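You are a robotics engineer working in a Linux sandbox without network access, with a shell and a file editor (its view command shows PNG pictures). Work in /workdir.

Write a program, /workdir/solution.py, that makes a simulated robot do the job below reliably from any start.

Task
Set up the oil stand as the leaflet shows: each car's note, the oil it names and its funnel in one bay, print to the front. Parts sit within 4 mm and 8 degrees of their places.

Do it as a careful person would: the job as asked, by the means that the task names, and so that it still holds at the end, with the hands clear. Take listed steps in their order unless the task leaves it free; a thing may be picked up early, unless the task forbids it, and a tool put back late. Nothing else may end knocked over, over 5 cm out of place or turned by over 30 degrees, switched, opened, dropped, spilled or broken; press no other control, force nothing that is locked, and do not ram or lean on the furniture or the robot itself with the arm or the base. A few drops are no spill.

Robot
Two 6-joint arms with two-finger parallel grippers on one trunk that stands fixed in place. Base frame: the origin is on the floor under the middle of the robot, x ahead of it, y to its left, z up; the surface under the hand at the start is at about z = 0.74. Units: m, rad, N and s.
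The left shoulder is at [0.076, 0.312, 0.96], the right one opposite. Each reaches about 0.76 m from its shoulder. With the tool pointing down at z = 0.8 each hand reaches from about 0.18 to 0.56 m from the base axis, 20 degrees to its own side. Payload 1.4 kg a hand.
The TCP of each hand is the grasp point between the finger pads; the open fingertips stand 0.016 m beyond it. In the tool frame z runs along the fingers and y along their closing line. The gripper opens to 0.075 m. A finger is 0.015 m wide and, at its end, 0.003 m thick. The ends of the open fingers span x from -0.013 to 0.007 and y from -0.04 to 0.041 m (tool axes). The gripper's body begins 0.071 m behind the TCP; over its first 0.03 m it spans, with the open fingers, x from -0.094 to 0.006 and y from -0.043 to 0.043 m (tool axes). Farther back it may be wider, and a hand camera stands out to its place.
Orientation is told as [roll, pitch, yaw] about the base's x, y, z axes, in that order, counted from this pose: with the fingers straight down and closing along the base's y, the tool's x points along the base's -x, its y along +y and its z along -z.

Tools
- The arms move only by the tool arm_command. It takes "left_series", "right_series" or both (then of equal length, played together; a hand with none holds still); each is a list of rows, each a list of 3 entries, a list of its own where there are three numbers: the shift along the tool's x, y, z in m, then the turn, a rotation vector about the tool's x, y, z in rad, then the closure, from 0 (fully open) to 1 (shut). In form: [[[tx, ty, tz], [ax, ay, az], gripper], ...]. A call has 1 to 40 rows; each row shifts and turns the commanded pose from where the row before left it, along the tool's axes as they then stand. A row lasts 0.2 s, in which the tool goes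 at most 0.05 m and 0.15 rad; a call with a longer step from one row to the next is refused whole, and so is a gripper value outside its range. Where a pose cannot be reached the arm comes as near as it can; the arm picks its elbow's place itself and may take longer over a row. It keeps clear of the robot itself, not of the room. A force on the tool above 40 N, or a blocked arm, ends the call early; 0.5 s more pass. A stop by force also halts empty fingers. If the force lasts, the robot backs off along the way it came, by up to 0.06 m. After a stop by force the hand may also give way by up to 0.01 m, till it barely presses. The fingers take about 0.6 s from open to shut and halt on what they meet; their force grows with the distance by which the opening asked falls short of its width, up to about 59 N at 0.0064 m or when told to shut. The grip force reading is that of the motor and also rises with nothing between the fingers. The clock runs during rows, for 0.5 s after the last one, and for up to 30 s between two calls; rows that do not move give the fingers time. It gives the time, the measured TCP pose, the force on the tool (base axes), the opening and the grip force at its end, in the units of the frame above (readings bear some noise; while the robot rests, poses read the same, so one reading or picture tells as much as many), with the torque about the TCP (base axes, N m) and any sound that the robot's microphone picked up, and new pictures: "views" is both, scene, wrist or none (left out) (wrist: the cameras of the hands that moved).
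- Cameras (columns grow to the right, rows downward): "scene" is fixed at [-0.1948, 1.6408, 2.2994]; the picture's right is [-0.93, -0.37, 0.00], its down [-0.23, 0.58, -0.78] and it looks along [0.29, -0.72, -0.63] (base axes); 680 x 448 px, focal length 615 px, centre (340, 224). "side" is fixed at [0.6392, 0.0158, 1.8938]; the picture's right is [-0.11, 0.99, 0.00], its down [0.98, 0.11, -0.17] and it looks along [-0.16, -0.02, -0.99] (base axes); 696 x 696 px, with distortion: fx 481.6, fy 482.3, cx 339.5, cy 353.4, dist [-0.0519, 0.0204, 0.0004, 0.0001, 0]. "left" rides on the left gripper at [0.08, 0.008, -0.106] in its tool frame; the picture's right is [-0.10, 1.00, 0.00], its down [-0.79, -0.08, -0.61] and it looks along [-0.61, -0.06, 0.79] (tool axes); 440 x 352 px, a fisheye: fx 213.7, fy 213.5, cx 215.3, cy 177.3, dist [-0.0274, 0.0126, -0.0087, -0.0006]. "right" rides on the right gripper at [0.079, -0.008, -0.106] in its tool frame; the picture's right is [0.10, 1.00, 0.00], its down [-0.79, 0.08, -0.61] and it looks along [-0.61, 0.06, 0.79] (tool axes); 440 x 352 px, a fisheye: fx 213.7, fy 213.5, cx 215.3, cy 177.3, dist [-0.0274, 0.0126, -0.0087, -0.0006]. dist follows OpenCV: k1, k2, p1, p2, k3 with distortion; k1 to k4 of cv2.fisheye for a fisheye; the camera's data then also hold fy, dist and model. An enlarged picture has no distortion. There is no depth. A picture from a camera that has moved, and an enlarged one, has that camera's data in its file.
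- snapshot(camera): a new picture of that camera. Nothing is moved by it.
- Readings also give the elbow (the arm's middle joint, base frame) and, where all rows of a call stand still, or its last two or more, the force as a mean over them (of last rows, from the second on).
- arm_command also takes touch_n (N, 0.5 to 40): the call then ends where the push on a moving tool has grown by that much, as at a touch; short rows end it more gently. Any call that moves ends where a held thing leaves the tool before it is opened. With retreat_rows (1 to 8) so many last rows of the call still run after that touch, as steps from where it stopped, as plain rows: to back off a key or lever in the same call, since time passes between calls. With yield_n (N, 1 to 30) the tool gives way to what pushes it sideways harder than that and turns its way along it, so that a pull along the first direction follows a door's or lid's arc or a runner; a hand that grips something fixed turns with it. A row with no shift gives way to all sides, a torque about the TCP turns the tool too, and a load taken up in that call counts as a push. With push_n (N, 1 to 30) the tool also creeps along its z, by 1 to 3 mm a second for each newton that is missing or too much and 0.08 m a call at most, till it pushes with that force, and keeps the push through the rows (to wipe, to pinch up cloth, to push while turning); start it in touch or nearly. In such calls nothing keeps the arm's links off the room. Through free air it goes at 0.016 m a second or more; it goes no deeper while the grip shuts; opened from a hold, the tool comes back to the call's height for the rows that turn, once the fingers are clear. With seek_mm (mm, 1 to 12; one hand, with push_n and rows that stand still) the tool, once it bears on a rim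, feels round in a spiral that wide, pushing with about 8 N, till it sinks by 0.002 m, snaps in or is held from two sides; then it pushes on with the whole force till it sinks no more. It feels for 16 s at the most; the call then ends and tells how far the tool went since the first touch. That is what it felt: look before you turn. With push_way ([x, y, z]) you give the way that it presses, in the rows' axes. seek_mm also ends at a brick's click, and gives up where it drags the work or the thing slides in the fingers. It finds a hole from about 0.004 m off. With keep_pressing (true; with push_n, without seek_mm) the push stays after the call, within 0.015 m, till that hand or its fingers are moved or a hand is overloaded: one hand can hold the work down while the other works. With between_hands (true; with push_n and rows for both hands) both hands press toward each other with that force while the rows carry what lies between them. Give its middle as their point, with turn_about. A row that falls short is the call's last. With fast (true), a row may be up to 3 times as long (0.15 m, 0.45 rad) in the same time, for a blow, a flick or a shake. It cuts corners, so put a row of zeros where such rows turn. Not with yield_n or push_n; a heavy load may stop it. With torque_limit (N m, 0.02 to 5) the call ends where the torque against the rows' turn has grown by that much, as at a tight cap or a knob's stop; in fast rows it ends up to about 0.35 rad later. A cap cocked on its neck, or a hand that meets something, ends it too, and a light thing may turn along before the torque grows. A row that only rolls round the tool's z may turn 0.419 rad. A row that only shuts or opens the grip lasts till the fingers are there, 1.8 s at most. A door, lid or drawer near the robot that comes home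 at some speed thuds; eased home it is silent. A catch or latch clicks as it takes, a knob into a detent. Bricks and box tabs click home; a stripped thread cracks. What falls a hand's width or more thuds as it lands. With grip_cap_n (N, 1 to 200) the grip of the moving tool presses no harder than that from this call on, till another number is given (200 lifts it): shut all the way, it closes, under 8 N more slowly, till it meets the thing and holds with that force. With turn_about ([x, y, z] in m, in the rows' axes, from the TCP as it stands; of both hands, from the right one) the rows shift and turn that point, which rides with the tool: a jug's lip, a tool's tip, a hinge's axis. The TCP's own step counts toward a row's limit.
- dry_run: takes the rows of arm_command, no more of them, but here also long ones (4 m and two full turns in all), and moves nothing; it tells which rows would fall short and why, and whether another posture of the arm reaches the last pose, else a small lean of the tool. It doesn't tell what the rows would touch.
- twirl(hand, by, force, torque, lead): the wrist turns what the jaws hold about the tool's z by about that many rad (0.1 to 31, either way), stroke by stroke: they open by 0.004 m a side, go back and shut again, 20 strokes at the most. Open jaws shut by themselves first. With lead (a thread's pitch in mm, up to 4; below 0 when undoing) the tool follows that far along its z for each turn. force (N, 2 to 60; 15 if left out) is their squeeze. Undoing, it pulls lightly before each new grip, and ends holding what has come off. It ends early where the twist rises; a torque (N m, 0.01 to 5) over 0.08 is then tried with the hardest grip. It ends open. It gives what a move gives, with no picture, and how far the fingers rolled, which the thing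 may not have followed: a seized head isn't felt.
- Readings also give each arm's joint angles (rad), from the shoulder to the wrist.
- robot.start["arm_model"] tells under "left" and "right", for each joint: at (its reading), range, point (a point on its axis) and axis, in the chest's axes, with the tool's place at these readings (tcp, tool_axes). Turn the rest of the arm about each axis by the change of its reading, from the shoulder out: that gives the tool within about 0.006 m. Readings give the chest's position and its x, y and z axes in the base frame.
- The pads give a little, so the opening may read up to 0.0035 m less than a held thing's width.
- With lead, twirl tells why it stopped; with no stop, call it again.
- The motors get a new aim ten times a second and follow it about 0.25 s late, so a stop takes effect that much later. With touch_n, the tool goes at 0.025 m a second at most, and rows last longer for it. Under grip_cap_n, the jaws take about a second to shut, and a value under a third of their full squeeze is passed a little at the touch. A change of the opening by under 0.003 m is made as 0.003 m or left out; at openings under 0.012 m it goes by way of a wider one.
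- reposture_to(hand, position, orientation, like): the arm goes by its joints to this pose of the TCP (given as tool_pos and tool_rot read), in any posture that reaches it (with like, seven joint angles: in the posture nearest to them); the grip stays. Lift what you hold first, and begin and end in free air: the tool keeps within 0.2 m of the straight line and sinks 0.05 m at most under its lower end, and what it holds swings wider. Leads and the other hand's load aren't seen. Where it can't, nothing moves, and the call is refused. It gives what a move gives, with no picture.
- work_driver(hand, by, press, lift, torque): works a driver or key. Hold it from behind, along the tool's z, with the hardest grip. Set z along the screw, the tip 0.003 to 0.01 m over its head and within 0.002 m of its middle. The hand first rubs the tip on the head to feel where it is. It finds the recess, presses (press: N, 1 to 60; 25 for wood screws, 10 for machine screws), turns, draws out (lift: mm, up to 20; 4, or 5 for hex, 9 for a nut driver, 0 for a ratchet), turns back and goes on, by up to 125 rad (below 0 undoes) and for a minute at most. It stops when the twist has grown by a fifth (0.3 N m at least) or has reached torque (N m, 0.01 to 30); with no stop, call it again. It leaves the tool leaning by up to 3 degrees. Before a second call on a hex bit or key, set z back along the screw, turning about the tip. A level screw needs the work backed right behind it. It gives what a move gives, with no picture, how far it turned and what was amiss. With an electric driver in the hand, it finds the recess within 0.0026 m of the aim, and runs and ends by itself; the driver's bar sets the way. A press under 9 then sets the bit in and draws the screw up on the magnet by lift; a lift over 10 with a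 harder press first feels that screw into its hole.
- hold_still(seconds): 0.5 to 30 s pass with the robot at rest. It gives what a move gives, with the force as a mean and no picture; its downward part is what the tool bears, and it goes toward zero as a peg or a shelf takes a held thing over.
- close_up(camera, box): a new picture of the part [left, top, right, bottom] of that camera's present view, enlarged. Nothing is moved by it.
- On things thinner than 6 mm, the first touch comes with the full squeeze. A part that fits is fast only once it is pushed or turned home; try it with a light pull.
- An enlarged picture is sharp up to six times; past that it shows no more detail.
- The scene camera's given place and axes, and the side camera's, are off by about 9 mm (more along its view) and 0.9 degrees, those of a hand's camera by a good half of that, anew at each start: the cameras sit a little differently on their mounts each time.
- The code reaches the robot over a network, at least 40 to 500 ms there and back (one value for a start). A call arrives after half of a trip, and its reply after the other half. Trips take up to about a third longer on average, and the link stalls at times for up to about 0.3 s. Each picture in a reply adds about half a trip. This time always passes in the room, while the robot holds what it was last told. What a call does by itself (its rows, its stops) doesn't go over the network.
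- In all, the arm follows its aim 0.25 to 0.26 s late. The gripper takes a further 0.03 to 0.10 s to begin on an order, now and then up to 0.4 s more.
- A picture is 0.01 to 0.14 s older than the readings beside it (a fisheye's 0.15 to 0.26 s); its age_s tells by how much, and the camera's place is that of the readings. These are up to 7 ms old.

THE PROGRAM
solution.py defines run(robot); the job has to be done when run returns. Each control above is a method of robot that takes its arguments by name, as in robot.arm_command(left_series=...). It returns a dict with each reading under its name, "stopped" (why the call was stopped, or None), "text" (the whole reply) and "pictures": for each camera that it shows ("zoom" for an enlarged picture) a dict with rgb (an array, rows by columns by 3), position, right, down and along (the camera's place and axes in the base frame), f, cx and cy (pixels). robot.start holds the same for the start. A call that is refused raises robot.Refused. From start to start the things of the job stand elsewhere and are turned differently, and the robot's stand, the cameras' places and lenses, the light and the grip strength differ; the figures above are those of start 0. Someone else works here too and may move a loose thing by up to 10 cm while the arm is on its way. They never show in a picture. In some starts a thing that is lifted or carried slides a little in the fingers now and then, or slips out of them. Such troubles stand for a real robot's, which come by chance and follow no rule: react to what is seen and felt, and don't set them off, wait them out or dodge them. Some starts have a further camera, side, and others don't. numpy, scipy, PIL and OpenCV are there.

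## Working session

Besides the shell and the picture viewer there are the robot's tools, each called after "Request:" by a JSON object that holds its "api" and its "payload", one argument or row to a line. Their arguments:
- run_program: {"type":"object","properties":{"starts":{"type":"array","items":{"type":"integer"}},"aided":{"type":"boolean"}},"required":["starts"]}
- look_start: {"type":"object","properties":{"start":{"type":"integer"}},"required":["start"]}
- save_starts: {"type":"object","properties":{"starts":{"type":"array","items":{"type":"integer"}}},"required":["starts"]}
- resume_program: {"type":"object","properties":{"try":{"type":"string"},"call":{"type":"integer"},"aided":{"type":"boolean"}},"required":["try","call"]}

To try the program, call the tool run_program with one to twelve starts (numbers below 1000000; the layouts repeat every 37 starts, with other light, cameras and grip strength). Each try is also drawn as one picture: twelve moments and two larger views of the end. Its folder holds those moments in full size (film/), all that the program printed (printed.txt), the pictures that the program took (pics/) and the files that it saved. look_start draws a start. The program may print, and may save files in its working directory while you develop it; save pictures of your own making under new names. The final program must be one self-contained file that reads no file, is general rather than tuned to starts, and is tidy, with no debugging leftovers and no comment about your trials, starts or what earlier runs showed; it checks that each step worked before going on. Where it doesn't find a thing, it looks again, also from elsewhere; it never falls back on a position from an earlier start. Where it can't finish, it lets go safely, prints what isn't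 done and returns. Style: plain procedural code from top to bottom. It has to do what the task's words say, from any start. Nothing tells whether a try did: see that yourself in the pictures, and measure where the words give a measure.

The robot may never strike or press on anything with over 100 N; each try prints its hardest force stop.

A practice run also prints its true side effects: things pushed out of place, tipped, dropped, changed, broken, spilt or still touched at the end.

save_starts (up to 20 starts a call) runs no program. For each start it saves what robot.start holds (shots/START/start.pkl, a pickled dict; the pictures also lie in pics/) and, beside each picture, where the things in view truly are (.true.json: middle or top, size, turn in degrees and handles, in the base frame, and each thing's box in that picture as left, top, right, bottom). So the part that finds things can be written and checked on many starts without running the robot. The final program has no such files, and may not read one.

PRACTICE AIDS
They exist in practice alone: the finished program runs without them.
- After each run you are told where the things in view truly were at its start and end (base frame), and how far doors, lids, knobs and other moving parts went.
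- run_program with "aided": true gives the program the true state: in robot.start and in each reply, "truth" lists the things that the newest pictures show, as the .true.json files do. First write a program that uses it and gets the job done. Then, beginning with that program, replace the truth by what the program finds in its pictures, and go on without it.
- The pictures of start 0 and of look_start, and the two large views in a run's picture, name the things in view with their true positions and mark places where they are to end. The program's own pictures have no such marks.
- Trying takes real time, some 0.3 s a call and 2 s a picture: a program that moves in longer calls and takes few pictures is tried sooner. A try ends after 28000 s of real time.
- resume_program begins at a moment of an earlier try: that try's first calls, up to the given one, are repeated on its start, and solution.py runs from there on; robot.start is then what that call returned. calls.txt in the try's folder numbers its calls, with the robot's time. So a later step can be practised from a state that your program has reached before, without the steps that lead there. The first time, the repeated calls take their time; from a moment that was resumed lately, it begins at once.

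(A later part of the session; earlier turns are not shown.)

```bash
cd /workdir && sed -n 1,520p solution.py
```

```text
"""Set up the oil stand: drip tray, funnel rail, three funnels, three bottles and three notes, in the leaflet's order.

The hands' cameras find each thing by laying its shape on their pictures, and the stand in those pictures tells where
the hands truly are. Every part is looked at before it is gripped, in the fingers and after it is let go; a part that
is not in its place then is found anew and moved again.
"""
from types import SimpleNamespace

import cv2
import numpy as np
from scipy.ndimage import distance_transform_edt
from scipy.sparse.csgraph import dijkstra
from scipy.spatial import ConvexHull
from scipy.spatial.transform import Rotation

RANDOM = np.random.default_rng(1)


def altered(record, **changes):
    """A copy of a record with some of its fields changed."""
    return SimpleNamespace(**{**vars(record), **changes})


# ---------------------------------------------------------------- poses

X, Y, Z = np.eye(3)
DOWN = np.diag([-1.0, 1.0, -1.0])


def vec(*values):
    return np.array(values, float)


def unit(v):
    return v / np.maximum(np.linalg.norm(v, axis=-1, keepdims=True), 1e-12)


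def pose(R=np.eye(3), p=(0.0, 0.0, 0.0)):
    R, p = np.asarray(R, float), np.asarray(p, float)
    T = np.zeros(np.broadcast_shapes(R.shape[:-2], p.shape[:-1]) + (4, 4))
    T[..., :3, :3], T[..., :3, 3], T[..., 3, 3] = R, p, 1.0
    return T


def shift(p):
    return pose(p=p)


def spin(w):
    return pose(Rotation.from_rotvec(w.reshape(-1, 3)).as_matrix().reshape(w.shape + (3,)))


def turn(axis, angle):
    return spin(np.asarray(angle, float)[..., None] * axis)


def inv(T):
    R = np.swapaxes(T[..., :3, :3], -1, -2)
    return pose(R, -(R @ T[..., :3, 3:])[..., 0])


def apply(T, points):
    return points @ np.swapaxes(T[..., :3, :3], -1, -2) + T[..., None, :3, 3]


def rotvec(T):
    return Rotation.from_matrix(T[..., :3, :3].reshape(-1, 3, 3)).as_rotvec().reshape(T.shape[:-2] + (3,))


def step(d):
    """The pose of a shift d[:3] and a rotation vector d[3:]."""
    return pose(spin(d[..., 3:])[..., :3, :3], d[..., :3])


def unstep(T):
    return np.concatenate([T[..., :3, 3], rotvec(T)], -1)


def apart(A, B):
    """Distance and angle between poses."""
    d = unstep(inv(A) @ B)
    return np.linalg.norm(d[..., :3], axis=-1), np.linalg.norm(d[..., 3:], axis=-1)


def dots(*axes):
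    """Every combination of the given values, one in each row."""
    return np.stack(np.meshgrid(*[np.asarray(a, float) for a in axes], indexing="ij"), -1).reshape(-1, len(axes))


# ---------------------------------------------------------------- kinematics

SIDE = {"left": 1.0, "right": -1.0}
UPPER, FORE, FORE_BEND, WRIST = 0.264, 0.25224, 0.24017, 0.074
GRIP_POINT = vec(0.044, 0.0, 0.1663)
LOW = vec(-2.5, -0.75, 0.50, -1.535, -1.53, -2.059)
HIGH = vec(2.5, 2.05, 3.05, 1.535, 1.53, 2.059)


def arm_root(hand):
    return vec(0.06, 0.3 * SIDE[hand], 0.96)


def joint_frames(hand, q):
    """Frames at the six joints and at the TCP. Joints: swing, three pitches, side bend, roll."""
    q = np.asarray(q, float)
    swing = shift(arm_root(hand)) @ turn(Z, q[..., 0])
    shoulder = swing @ shift(0.02 * X) @ turn(Y, q[..., 1])
    elbow = shoulder @ shift(UPPER * Z) @ turn(Y, q[..., 2] - FORE_BEND)
    pitch = elbow @ shift(FORE * Z) @ turn(Y, q[..., 3] + FORE_BEND - np.pi)
    bend = pitch @ shift(-WRIST * Z) @ turn(X, q[..., 4])
    roll = bend @ turn(Z, q[..., 5])
    return [swing, shoulder, elbow, pitch, bend, roll, roll @ pose(DOWN, DOWN @ GRIP_POINT)]


def forward(hand, q):
    return joint_frames(hand, q)[-1]


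def inverse(hand, T):
    """Joint angles for tool poses, and how far (rad) they stay within the joints' ranges."""
    wrist = T[..., :3, 3] - T[..., :3, :3] @ GRIP_POINT - arm_root(hand)
    swing = np.arctan2(wrist[..., 1], wrist[..., 0])
    M = turn(Z, -swing)[..., :3, :3] @ T[..., :3, :3] @ DOWN
    pitch = np.arctan2(M[..., 0, 2], M[..., 2, 2])
    out = np.hypot(wrist[..., 0], wrist[..., 1]) - 0.02 + WRIST * np.sin(pitch)
    up = wrist[..., 2] + WRIST * np.cos(pitch)
    cosine = (out ** 2 + up ** 2 - UPPER ** 2 - FORE ** 2) / (2 * UPPER * FORE)
    fold = np.arccos(np.clip(cosine, -1, 1))
    shoulder = np.arctan2(out, up) - np.arctan2(FORE * np.sin(fold), UPPER + FORE * np.cos(fold))
    elbow = fold + FORE_BEND
    q = np.stack([swing, shoulder, elbow, pitch - shoulder - elbow + np.pi,
                  -np.arcsin(np.clip(M[..., 1, 2], -1, 1)), np.arctan2(M[..., 1, 0], M[..., 1, 1])], -1)
    return q, np.minimum(q - LOW, HIGH - q).min(-1) - np.maximum(cosine - 1, 0)


def read_pose(reply, hand):
    return pose(Rotation.from_euler("xyz", reply[hand + "_tool_rot"]).as_matrix() @ DOWN, reply[hand + "_tool_pos"])


def read_joints(reply, hand):
    q, s = np.array(reply[hand + "_joint angles"]), SIDE[hand]
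    return vec(-s * q[0], q[1], q[3], q[4], s * (q[5] - np.pi / 2), s * q[6])


# ---------------------------------------------------------------- shapes
# A shape has solids (boxes with rounded upright edges: middle, half sizes, radius), edges (point,
# tangent, way out, the two faces that meet there, the tone on the inner side) and marks (point,
# tone, weight: above zero where that tone should show, below zero where it should not).

MM = 0.001

# A tone is the least of some ramps over a colour's redness, blueness and brightness (logarithms,
# reckoned against the bench) and a constant. It is about 0 on the bench and 1 on the thing.
RAMPS = {
    "light": [(0, 0, 2.9, 0)],
    "dark": [(0, 0, -2.9, 0)],
    "brown": [(6, 0, 0, -0.15), (0, 0, -2.5, 0.25), (-3, 0, 0, 2.9)],
    "white": [(0, 4.5, 0, -0.1), (0, 0, 2.9, 1), (5, 0, 0, 2.3)],
    "steel": [(0, 4.5, 0, -0.1), (5, 0, 0, 2.3)],
    "green": [(-3.3, -3.3, 0, 0), (-6, 0, 0, 0)],
    "blue": [(-1.7, 1.7, 0, -0.6)],
    "orange": [(0, -5, 0, 0), (8, 0, 3.2, -0.2), (9, 0, 0, 0), (0, 0, 0, 1.6)],
    "vivid": [(3.3, -3.3, 1.65, -0.65), (0, 0, 0, 1.6)],
    "red": [(2.5, 0, 0, -1.3), (0, 2, 0, 1.6)],
    "grey": [(0, 0, -2.2, 0.1), (-6, 0, 0, 1.6), (5, 0, 0, 1.7)],
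    "slate": [(0, 5.5, 0, 0.1), (0, 0, -2, 0.1), (5, 0, 0, 1.7)],
    "black": [(0, 0, -1.2, -0.3), (-5, 0, 0, 2)],
}
TONES = list(RAMPS)


def solid(x, y, z0, z1, hx, hy, radius=0.0):
    return vec(x, y, (z0 + z1) / 2, hx, hy, (z1 - z0) / 2, radius) * MM


def ring(hx, hy, radius, nx, ny, arc):
    """Corners of a rounded rectangle, anticlockwise."""
    points = []
    for k, count in enumerate((nx, ny, nx, ny)):
        signs = vec(*((1, 1), (-1, 1), (-1, -1), (1, -1), (1, 1))[k:k + 2])
        angles = (k + np.linspace(0, 1, arc + 1)) * np.pi / 2
        first, second = signs * (hx - radius, hy - radius)
        bend = first + radius * np.c_[np.cos(angles), np.sin(angles)]
        points += [bend[:-1], bend[-1] + np.arange(count)[:, None] / max(count, 1) * (second - first)]
    return np.vstack(points)


def loft(sections, tone, at=(0, 0), pitch=5.0, arc=6):
    """Edges of a closed body through sections (z, half x, half y, corner radius), in mm."""
    sections = vec(*sections)
    nx, ny = np.ceil(2 * (sections[:, 1:3] - sections[:, 3:]).max(0) / pitch).astype(int)
    levels = [a + (b - a) * t for a, b in zip(sections, sections[1:])
              for t in np.linspace(0, 1, int(np.ceil((b[0] - a[0]) / pitch)), endpoint=False)] + [sections[-1]]
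    V = np.array([np.insert(ring(*s[1:], nx, ny, arc) + at, 2, s[0], axis=1) for s in levels]) * MM
    W = np.roll(V, -1, 1)
    N = unit(np.cross(W[1:] - V[:-1], V[1:] - W[:-1]))
    lid = np.broadcast_to(Z, N[:1].shape)
    rows = []
    for a, b, n, m in ((V[:-1], V[1:], N, np.roll(N, 1, 1)),
                       (V, W, np.concatenate([-lid, N]), np.concatenate([N, lid]))):
        for front, back in ((n, m), (m, n)):
            rows.append(np.concatenate([(a + b) / 2, unit(b - a), n + m, front, back], -1).reshape(-1, 15))
    rows = np.vstack(rows)
    rows = rows[(rows[:, 9:12] * rows[:, 12:15]).sum(1) < 0.9999]
    return np.insert(rows, 15, TONES.index(tone), axis=1)


def outline(x, y, z, hx, hy, radius, tone, pitch=5.0):
    """Edges of a rounded rectangle drawn on a face that looks up, in mm."""
    nx, ny = np.ceil(2 * vec(hx - radius, hy - radius) / pitch).astype(int)
    V = np.insert(ring(hx, hy, radius, nx, ny, int(np.ceil(radius / 2.5))) + (x, y), 2, z, axis=1) * MM
    W = np.roll(V, -1, 0)
    D = unit(W - V)
    return np.c_[(V + W) / 2, D, np.cross(D, Z), np.tile(vec(0, 0, 1, 0, 0, 0, TONES.index(tone)), (len(V), 1))]


def moved(edges, T):
    out = edges.copy()
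    out[:, :15] = (edges[:, :15].reshape(-1, 5, 3) @ T[:3, :3].T).reshape(-1, 15)
    out[:, :3] += T[:3, 3]
    return out


def disc(z, radius):
    return z, radius, radius, radius


def hoop(z, hx, hy, radius, pitch=16.0):
    """Points round a rounded rectangle at a height."""
    nx, ny = np.ceil(2 * vec(hx - radius, hy - radius) / pitch).astype(int)
    return np.insert(ring(hx, hy, radius, nx, ny, int(np.ceil(1.6 * radius / pitch))), 2, z, axis=1)


def marks(tone, weight, *points):
    points = np.vstack(points) * MM
    return np.c_[points, np.tile(vec(TONES.index(tone), weight / len(points)), (len(points), 1))]


def shape(solids, edges, tints):
    skin = [hoop(z, *s[[3, 4, 6]], 0.01) + (*s[:2], 0)
            for s in solids for z in s[2] + np.linspace(-1, 1, 2 + int(s[5] / 0.008)) * s[5]]
    return {"solids": np.array(solids), "edges": np.vstack(edges), "marks": np.vstack(tints), "skin": np.vstack(skin)}


# The stand's frame is the frame of the whole job. It lies on the bench under the middle of the
# stand's plate, x points to the back. Every part's own frame is parallel to it once the part is set.
BAY = {"orange": 78.0, "blue": 0.0, "green": -78.0}
PLATE, SLOT_X, POCKET_X, RAIL_X, POST_Y, POST_TOP = 10.4, -60.5, -10.5, 49.5, 123.0, 108.4


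def stand_shape():
    solids = [solid(0, 0, 0, PLATE, 82.3, 132, 6), solid(SLOT_X, 0, 0, 20.9, 9, 117),
              solid(POCKET_X, 0, 0, 27.7, 28.8, 117), solid(RAIL_X, 0, 0, 16, 31.3, 117)]
    edges = [loft([(0, 82.3, 132, 6), (PLATE, 82.3, 132, 6)], "dark", pitch=7),
             outline(SLOT_X, 0, 20.9, 8.85, 116.7, 2, "light", 9),
             outline(POCKET_X, 0, 27.7, 28.8, 116.7, 2, "light", 7),
             outline(RAIL_X, 0, 16, 31, 116.7, 2, "light", 9), outline(RAIL_X, 0, 16, 26.15, 104.3, 0, "dark", 7)]
    for y in BAY.values():
        edges += [outline(SLOT_X, y, 20.9, 1.75, 35, 0, "dark", 7), outline(POCKET_X, y, 27.7, 22.5, 30.5, 0, "dark"),
                  outline(-76.5, y, PLATE, 5.6, 31, 0, "light", 4)]
    for side in (-1, 1):
        y = side * POST_Y
        solids += [solid(RAIL_X, y, 0, POST_TOP, 7, 7, 7), solid(RAIL_X, y, 0, 125.4, 4, 4, 4)]
        edges += [outline(RAIL_X, y, POST_TOP, 7, 7, 7, "white"), outline(-75.5, side * 124, 11.4, 6, 6, 6, "light")]
    inside = np.vstack([hoop(10, 79, 129, 6), hoop(10, 74, 124, 6), hoop(10, 60, 110, 6, 30)])
    tints = [marks("brown", 1, inside[(inside[:, 0] > -68) | (np.abs(np.abs(inside[:, 1]) - 39) < 7)]),
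             marks("brown", -1, hoop(3, 87, 137, 9), hoop(0, 94, 144, 14, 24), hoop(0, 108, 158, 20, 30))]
    return {**shape(solids, edges, tints), "hides_itself": True}


def tray_shape():
    tints = [marks("steel", 1, hoop(9, 13, 92, 0, 14)), marks("steel", -1, hoop(9, 33, 112, 0, 20), hoop(9, 9, 124, 0, 250))]
    edges = [outline(0, 0, 18, 24.3, 102.3, 6, "steel"), outline(0, 0, 18, 21.6, 99.6, 4, "dark")]
    return shape([solid(0, 0, 0, 18, 24.5, 102.5, 6)], edges, tints)


def rail_shape():
    holes = [(y, 10.45) for y in BAY.values()] + [(y, 4.6) for y in (-POST_Y, POST_Y)]
    edges = [outline(0, 0, 12, 20, 133, 5.6, "white")] + [outline(0, y, 12, r, r, r, "dark") for y, r in holes]
    tints = [marks("white", 1, hoop(12, 15, 128, 0, 16)), marks("white", -0.7, hoop(6, 30, 143, 0, 24)),
             marks("white", -0.3, *[hoop(12, 4, 4, 0) + (0, y, 0) for y in BAY.values()])]
    return shape([solid(0, 0, 0, 12, 20, 133, 5.6)], edges, tints)


FUNNEL = [disc(0, 4.25), disc(86, 9.65), disc(139, 25.15), disc(142, 27.6)]
TAB = dots(np.linspace(-11.2, 11.2, 9), (-31.5, -34, -36.5), [141]) * MM


def funnel_shape(tone):
    """Its frame lies in the tip, z points to the mouth, the tab to -y."""
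    def hoops(heights, grow, pitch):
        return [hoop(*disc(z, np.interp(z, *vec(*FUNNEL).T[:2]) + grow), pitch) for z in heights]
    solids = [solid(0, 0, low, *disc(high, r)) for low, high, r in
              ((0, 40, 6.5), (40, 88, 10), (88, 106, 15), (106, 124, 21), (124, 142, 28))]
    tints = [marks(tone, 1, *hoops((6, 25, 45, 65, 85), -4, 30), *hoops((105, 122, 137), -5, 16)),
             marks(tone, -1, *hoops((5, 35, 65, 90, 115, 138), 9, 30), [(0, 0, -10)] * 3, hoop(*disc(156, 20), 30))]
    tab = loft([(140.2, 7, 7, 2), (142, 7, 7, 2)], tone, (0, -31.1), 1.5, 2)
    cone, lip = (loft(sections, tone, pitch=4, arc=8) for sections in (FUNNEL[:3], [disc(139, 26.7), FUNNEL[3]]))
    edges = [cone[cone[:, 2] < 0.138], lip[lip[:, 2] > 0.141], tab[tab[:, 1] < -0.029]]
    return shape(solids + [solid(0, -32, 139, 142, 7, 6)], edges, tints)


def bottle_shape(tone, cap):
    """Its label looks to -x."""
    body = loft([(0, 17.5, 25.5, 10), (3.5, 21, 29, 12.5), (100, 21, 29, 12.5), (105, 20.1, 28, 11.5), disc(119.5, 10.5)], tone)
    body = body[((body[:, 9:12] * body[:, 12:15]).sum(1) > 0.3) & (body[:, 2] < 0.117) | (body[:, 2] < 1e-4)]
    solids = [solid(0, 0, 0, 106, 21, 29, 12), solid(0, 0, 106, 114, 17, 22, 12), solid(0, 0, 114, 146, 15, 15, 15)]
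    tints = [marks(tone, 0.5, *[hoop(z, 16, 24, 10, 20) for z in (9, 22, 100)]),
             marks(cap, 0.5, hoop(*disc(133, 10)), hoop(*disc(142, 10))),
             marks(cap, -0.5, *[hoop(z, 29, 37, 18, 30) for z in (2, 50, 100)]), marks(cap, -0.5, hoop(*disc(146, 24)))]
    shoulder = outline(0, 0, 105, 20.1, 28, 11.5, "light", 4)
    shoulder[:, 9:12] = shoulder[:, 6:9]
    borders = [outline(62.7, 0, 21, 32.2, half, 0, "brown", 7) for half in (19.5, 23.4)]
    label = moved(np.vstack([*borders, outline(84, 0, 21, 9.2, 9.2, 9.2, "light")]), turn(Y, -np.pi / 2))
    edges = [body, shoulder, label, loft([disc(128.5, 14.9), disc(145.3, 14.9)], cap, pitch=4)]
    return {**shape(solids, edges, tints), "print": dots([-21], np.linspace(-13, 13, 5), np.linspace(36, 86, 8)) * MM}


def note_shape(tone):
    """Its print looks to -x. That face shows the note's colour only at its head and foot."""
    top = np.linspace(-30, 30, 9)
    body = loft([(0, 1, 34, 0), (48, 1, 34, 0)], tone, pitch=2, arc=0)
    field = moved(outline(27.3, 0, 1, 13.8, 30, 0, tone, 3), turn(Y, -np.pi / 2))
    field[:, 6:9] *= -1
    edges = [body[np.abs(body[:, 2] - 0.024) > 0.012], field[np.abs(field[:, 4]) > 0.5]]
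    tints = [marks(tone, 0.6, dots([0], top, [46])), marks(tone, 0.4, dots([0], top[::2], (2.5, 6.5))),
             marks(tone, -1, dots((-7, 7), top[::2], (-8, 56)), dots([0], (-43, 43), (2, 24, 46)))]
    return {**shape([solid(0, 0, 0, 48, 1, 34)], edges, tints), "print": dots([-1], top * 0.8, (21, 25, 29, 33)) * MM}


def rack_shape():
    tints = [marks("slate", 1, hoop(12, 49, 37, 0, 12)), marks("slate", -1, hoop(3, 64, 52, 0, 16))]
    return shape([solid(0, 0, 0, 14, 54, 42, 4)], [loft([(0, 54, 42, 4), (14, 54, 42, 4)], "dark")], tints)


def neighbours():
    """Room to be kept out of: the bench, the two leaflets, the viscosity rig and the shelf."""
    def leaflet(x, y):
        return [(shift(vec(x, y, 0) * MM) @ turn(Y, 0.5), np.array([solid(25, 0, 0, 305, 25, 218)])),
                (np.eye(4), np.array([solid(x + 100, y, 0, 8, 100, 218)]))]
    rig = [solid(-185, -600, 0, 86, 85, 240), solid(-42, -412, 0, 57, 62, 61), solid(-130, -800, 0, 180, 160, 290)]
    shelf = shift(vec(-45, 435, 0) * MM) @ turn(Z, -0.285), np.array([solid(200, 400, -700, 1000, 215, 400)])
    return [(np.eye(4), np.array([solid(0, 0, -50, 0, 900, 1200)])), (np.eye(4), np.array(rig)), shelf,
            *leaflet(198, -10), *leaflet(132, -657)]


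# ---------------------------------------------------------------- the hand

# Sections of a finger in the tool's frame: z, back edge, thickness, gap of the back edge off the pad.
FINGER = vec((13.7, -5.3, 2.54, 0), (6.7, -11, 3.92, 0.05), (-1.3, -18.05, 5.34, 0.22), (-11.3, -27.15, 7.02, 0.76),
             (-23.3, -37.9, 11.74, 1.5), (-35.3, -49.1, 16.91, 2.28), (-45.3, -66, 21, 2), (-50, -94, 26, 2),
             (-66, -94, 26, 2)) * MM
FINGER_FRONT, FINGER_TIP, OPENING = 0.0074, 0.016, 0.075


def finger_sections(heights):
    return np.array([np.interp(-heights, -FINGER[:, 0], column) for column in FINGER.T[1:]])


def finger_shape(width):
    """The outlines of the fingers as the hand's camera sees them."""
    z = np.linspace(0.013, -0.035, 25)
    back, thick, gap = finger_sections(z)
    edges, tints = [], []
    for side in (-1, 1):
        for x, y, way in ((FINGER_FRONT + 0 * z, thick, side * Y), (back, gap, -side * Y)):
            V = np.c_[x, side * (width / 2 + y), z]
            edges.append(np.c_[(V[1:] + V[:-1]) / 2, unit(V[1:] - V[:-1]),
                               np.tile([*way, *X, 0, 0, 0, TONES.index("black")], (len(z) - 1, 1))])
            tints += [marks("black", 0.2, (V[3::2] - 0.0015 * way) / MM), marks("black", -0.2, (V[::2] + 0.003 * way) / MM)]
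        tints += [marks("black", weight, [(1, side * (width / 2 + 0.001) / MM, z)]) for weight, z in ((0.1, 12), (-0.1, 22))]
    return {"edges": np.vstack(edges), "marks": np.vstack(tints)}


def hand_hulls(width):
    """Sets of points whose convex hulls cover the hand."""
    z = np.r_[FINGER_TIP, FINGER[:, 0]]
    back, thick, _ = finger_sections(z)
    hulls = [np.array([(x, side * (width / 2 + y), z[j]) for j in (i, i + 1)
                       for x in (FINGER_FRONT, back[j]) for y in (0, thick[j])])
             for side in (-1, 1) for i in range(len(z) - 1)]
    return hulls + [dots((-0.094, -0.04, 0.01), np.linspace(-0.05, 0.05, 5), (-0.06, -0.1, -0.14))]


def hand_balls(width):
    """Balls (middle, radius) that fill the hand. They are a little larger the farther back they lie."""
    z = vec(14.7, 10, 5, 0, -6, -13, -21, -31, -43, -56) * MM
    balls = [(x, side * (width + thick) / 2, height, thick / 2 + 0.05 * (FINGER_TIP - height))
             for height, back, thick, _ in zip(z, *finger_sections(z)) for side in (-1, 1)
             for x in np.linspace(back + thick / 2, FINGER_FRONT - thick / 2, 5)]
    body = np.vstack([dots(np.linspace(-80, -8, 4), (-14, 14), [-82], [22]),
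                      dots(np.linspace(-88, 0, 8), (-36, 36), (-76, -93), [9])])
    rest = vec((-44, 0, -105, 36), (-44, 0, -135, 36), (0, 0, -112, 22), (28, 0, -120, 22), (55, 0, -122, 22), (82, 0, -112, 25))
    return np.vstack([balls, body * MM, rest * MM])


# ---------------------------------------------------------------- pictures

TONE_TABLE = np.array([(ramps * 4)[:4] for ramps in RAMPS.values()], np.float32)


def to_pixels(pic, v):
    """Pixels of points given in a hand camera's frame."""
    r = np.maximum(np.hypot(v[..., 0], v[..., 1]), 1e-9)
    angle = np.arctan2(r, v[..., 2])
    a, k = np.minimum(angle, 1.3) ** 2, pic.dist
    scale = angle * (1 + a * (k[0] + a * (k[1] + a * (k[2] + a * k[3])))) / r
    return np.stack([v[..., i] * scale * pic.focal[i] + pic.centre[i] for i in (0, 1)], -1)


def project(pic, points):
    return to_pixels(pic, (points - pic.T[:3, 3]) @ pic.T[:3, :3])


def sample(image, uv):
    flat = uv.reshape(-1, uv.shape[-2], 2).astype(np.float32)
    parts = [cv2.remap(image, flat[i:i + 30000], None, cv2.INTER_LINEAR) for i in range(0, len(flat), 30000)]
    return np.concatenate(parts).reshape(uv.shape[:-1] + image.shape[2:]).astype(np.float32)


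def tone_of(pic, colours, tones):
    """How much each colour is of the tone beside it."""
    r, g, b = np.moveaxis(np.log(colours / pic.bench + 0.05), -1, 0)
    return np.minimum.reduce([(r - g) * ramp[..., 0] + (b - g) * ramp[..., 1] + g * ramp[..., 2] + ramp[..., 3]
                              for ramp in np.moveaxis(TONE_TABLE[tones.astype(int)], -2, 0)])


def new_picture(raw):
    """A picture with its lens. Its `free` pixels are those that show the room."""
    rgb = cv2.GaussianBlur(np.asarray(raw["rgb"], np.uint8), (0, 0), 0.7)
    pic = SimpleNamespace(rgb=rgb, dist=[float(k) for k in raw["dist"]], focal=(raw["f"], raw["fy"]),
                          centre=(raw["cx"] - 0.5, raw["cy"] - 0.5), free=np.zeros(rgb.shape[:2], np.uint8))
    v, u = np.indices(pic.free.shape)
    pic.free[2:-2, 2:-2] = (np.hypot(u - raw["cx"], v - raw["cy"]) < 1.04 * raw["f"])[2:-2, 2:-2]
    return pic


def blot(pic, hulls, brush=7):
    """The picture without what these hulls of points cover."""
    cover = np.zeros_like(pic.free)
    for points in hulls:
        cv2.fillConvexPoly(cover, cv2.convexHull(np.round(project(pic, points)).astype(np.int32)), 1)
    return altered(pic, free=pic.free * (1 - cv2.dilate(cover, np.ones((brush, brush), np.uint8))))


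def blocked(points, eye, bodies, grow=0.0):
    """Which points lie, seen from the eye, behind one of the bodies (pairs of pose and solids)."""
    hidden = np.zeros(len(points), bool)
    for T, solids in bodies:
        p, e = apply(inv(T), points), apply(inv(T), eye.reshape(-1, 3))
        ray = unit(e - p) + 1e-12
        start = (p + 0.002 * ray)[:, None] - solids[:, :3]
        half = solids[:, 3:6] + grow
        a, b = (-half - start) / ray[:, None], (half - start) / ray[:, None]
        enter, leave = np.minimum(a, b).max(-1), np.maximum(a, b).min(-1)
        hidden |= ((leave > np.maximum(enter, 0)) & (enter < np.linalg.norm(e - p, axis=1)[:, None])).any(1)
    return hidden


def likeness(pics, tints, poses, others=(), least_share=1.0):
    """For each pose, how well the marks agree with the pictures: up to 1, about 0 for no such thing.

    Marks that no picture shows count as undecided, as far as fewer than the least share of them are shown.
    The other bodies hide in all poses what they hide in the first."""
    scores, weights = [], tints[:, 4]
    for some in np.array_split(poses, 1 + len(poses) * len(tints) // 100000):
        points, (total, seen) = apply(some, tints[:, :3]).astype(np.float32), np.zeros((2, len(some), len(tints)))
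        for pic in pics:
            uv = project(pic, points)
            free = sample(pic.free, uv) * ~blocked(points[0], pic.T[:3, 3], others)
            total = total + free * (np.clip(tone_of(pic, sample(pic.rgb, uv), tints[:, 3]), 0, 1) - 0.5)
            seen = seen + free
        needed = np.maximum(seen, np.clip(len(pics), 1, 2))
        share = (seen / needed) @ np.abs(weights) / np.abs(weights).sum()
        scores.append((total / needed) @ weights / np.maximum(share, least_share))
    return np.concatenate(scores)


def evidence(pics, points, tones, others):
    """How much each point looks like each tone, from -0.5 to 0.5. Glare spoils some views, so the best two count more."""
    votes, seen = [], 0
    for pic in pics:
        uv = project(pic, points)
        free = sample(pic.free, uv) > 0
        free[free] = ~blocked(points[free], pic.T[:3, 3], others)
        votes.append(free * (np.clip(tone_of(pic, sample(pic.rgb, uv), tones[:, None, None]), 0, 1) - 0.5))
        seen = seen + free
    return (sum(votes) / np.maximum(seen, 2) + np.sort(votes, axis=0)[-2:].mean(0)) / 2


def home_in(pics, tints, T, spread, about=None, count=300, others=()):
    """The pose near T, within about `spread` in the frame `about`, where the marks agree best."""
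    about = T if about is None else about
    own, mean, root = inv(about) @ T, np.zeros(6), np.eye(6)
    for _ in range(7):
        x = np.vstack([mean, mean + RANDOM.normal(size=(count, 6)) @ root])
        score = likeness(pics, tints, about @ step(x * spread) @ own, others) - 0.01 * (x ** 2).sum(1)
        best = x[np.argsort(-score)[:24]]
        mean, root = best.mean(0), np.linalg.cholesky(1.3 * np.cov(best.T) + 1e-4 * np.eye(6)).T
    return about @ step(mean * spread) @ own


def seen_edges(pic, form, T, others):
    """The edges of a shape that a picture should show: points, pixels, outward normals, tones."""
    eye = pic.T[:3, 3]
    E = form["edges"]
    view = unit(apply(inv(T), eye[None]) - E[:, :3])
    front, back = (E[:, 9:12] * view).sum(1), (E[:, 12:15] * view).sum(1)
    E = moved(E[(front > 0.2 * (back == 0)) & (back <= 0)], T)
    plane = np.cross(E[:, 3:6], unit(eye - E[:, :3]))
    uv = project(pic, E[:, :3])
    keep = np.linalg.norm(plane, axis=1) > 0.45
    if keep.any():
        keep &= sample(pic.free, uv[None])[0] > 0
    keep[keep] = ~blocked(E[keep, :3], eye, others, 0.0015)
    if form.get("hides_itself"):
        keep[keep] = ~blocked(E[keep, :3], eye, [(T, form["solids"])], -0.0005)
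    E, plane, uv = E[keep], plane[keep], uv[keep]
    normal = unit(project(pic, E[:, :3] + 1e-4 * E[:, 3:6]) - uv)[:, ::-1] * (1, -1)
    outward = plane * np.sign((plane * E[:, 6:9]).sum(1))[:, None]
```

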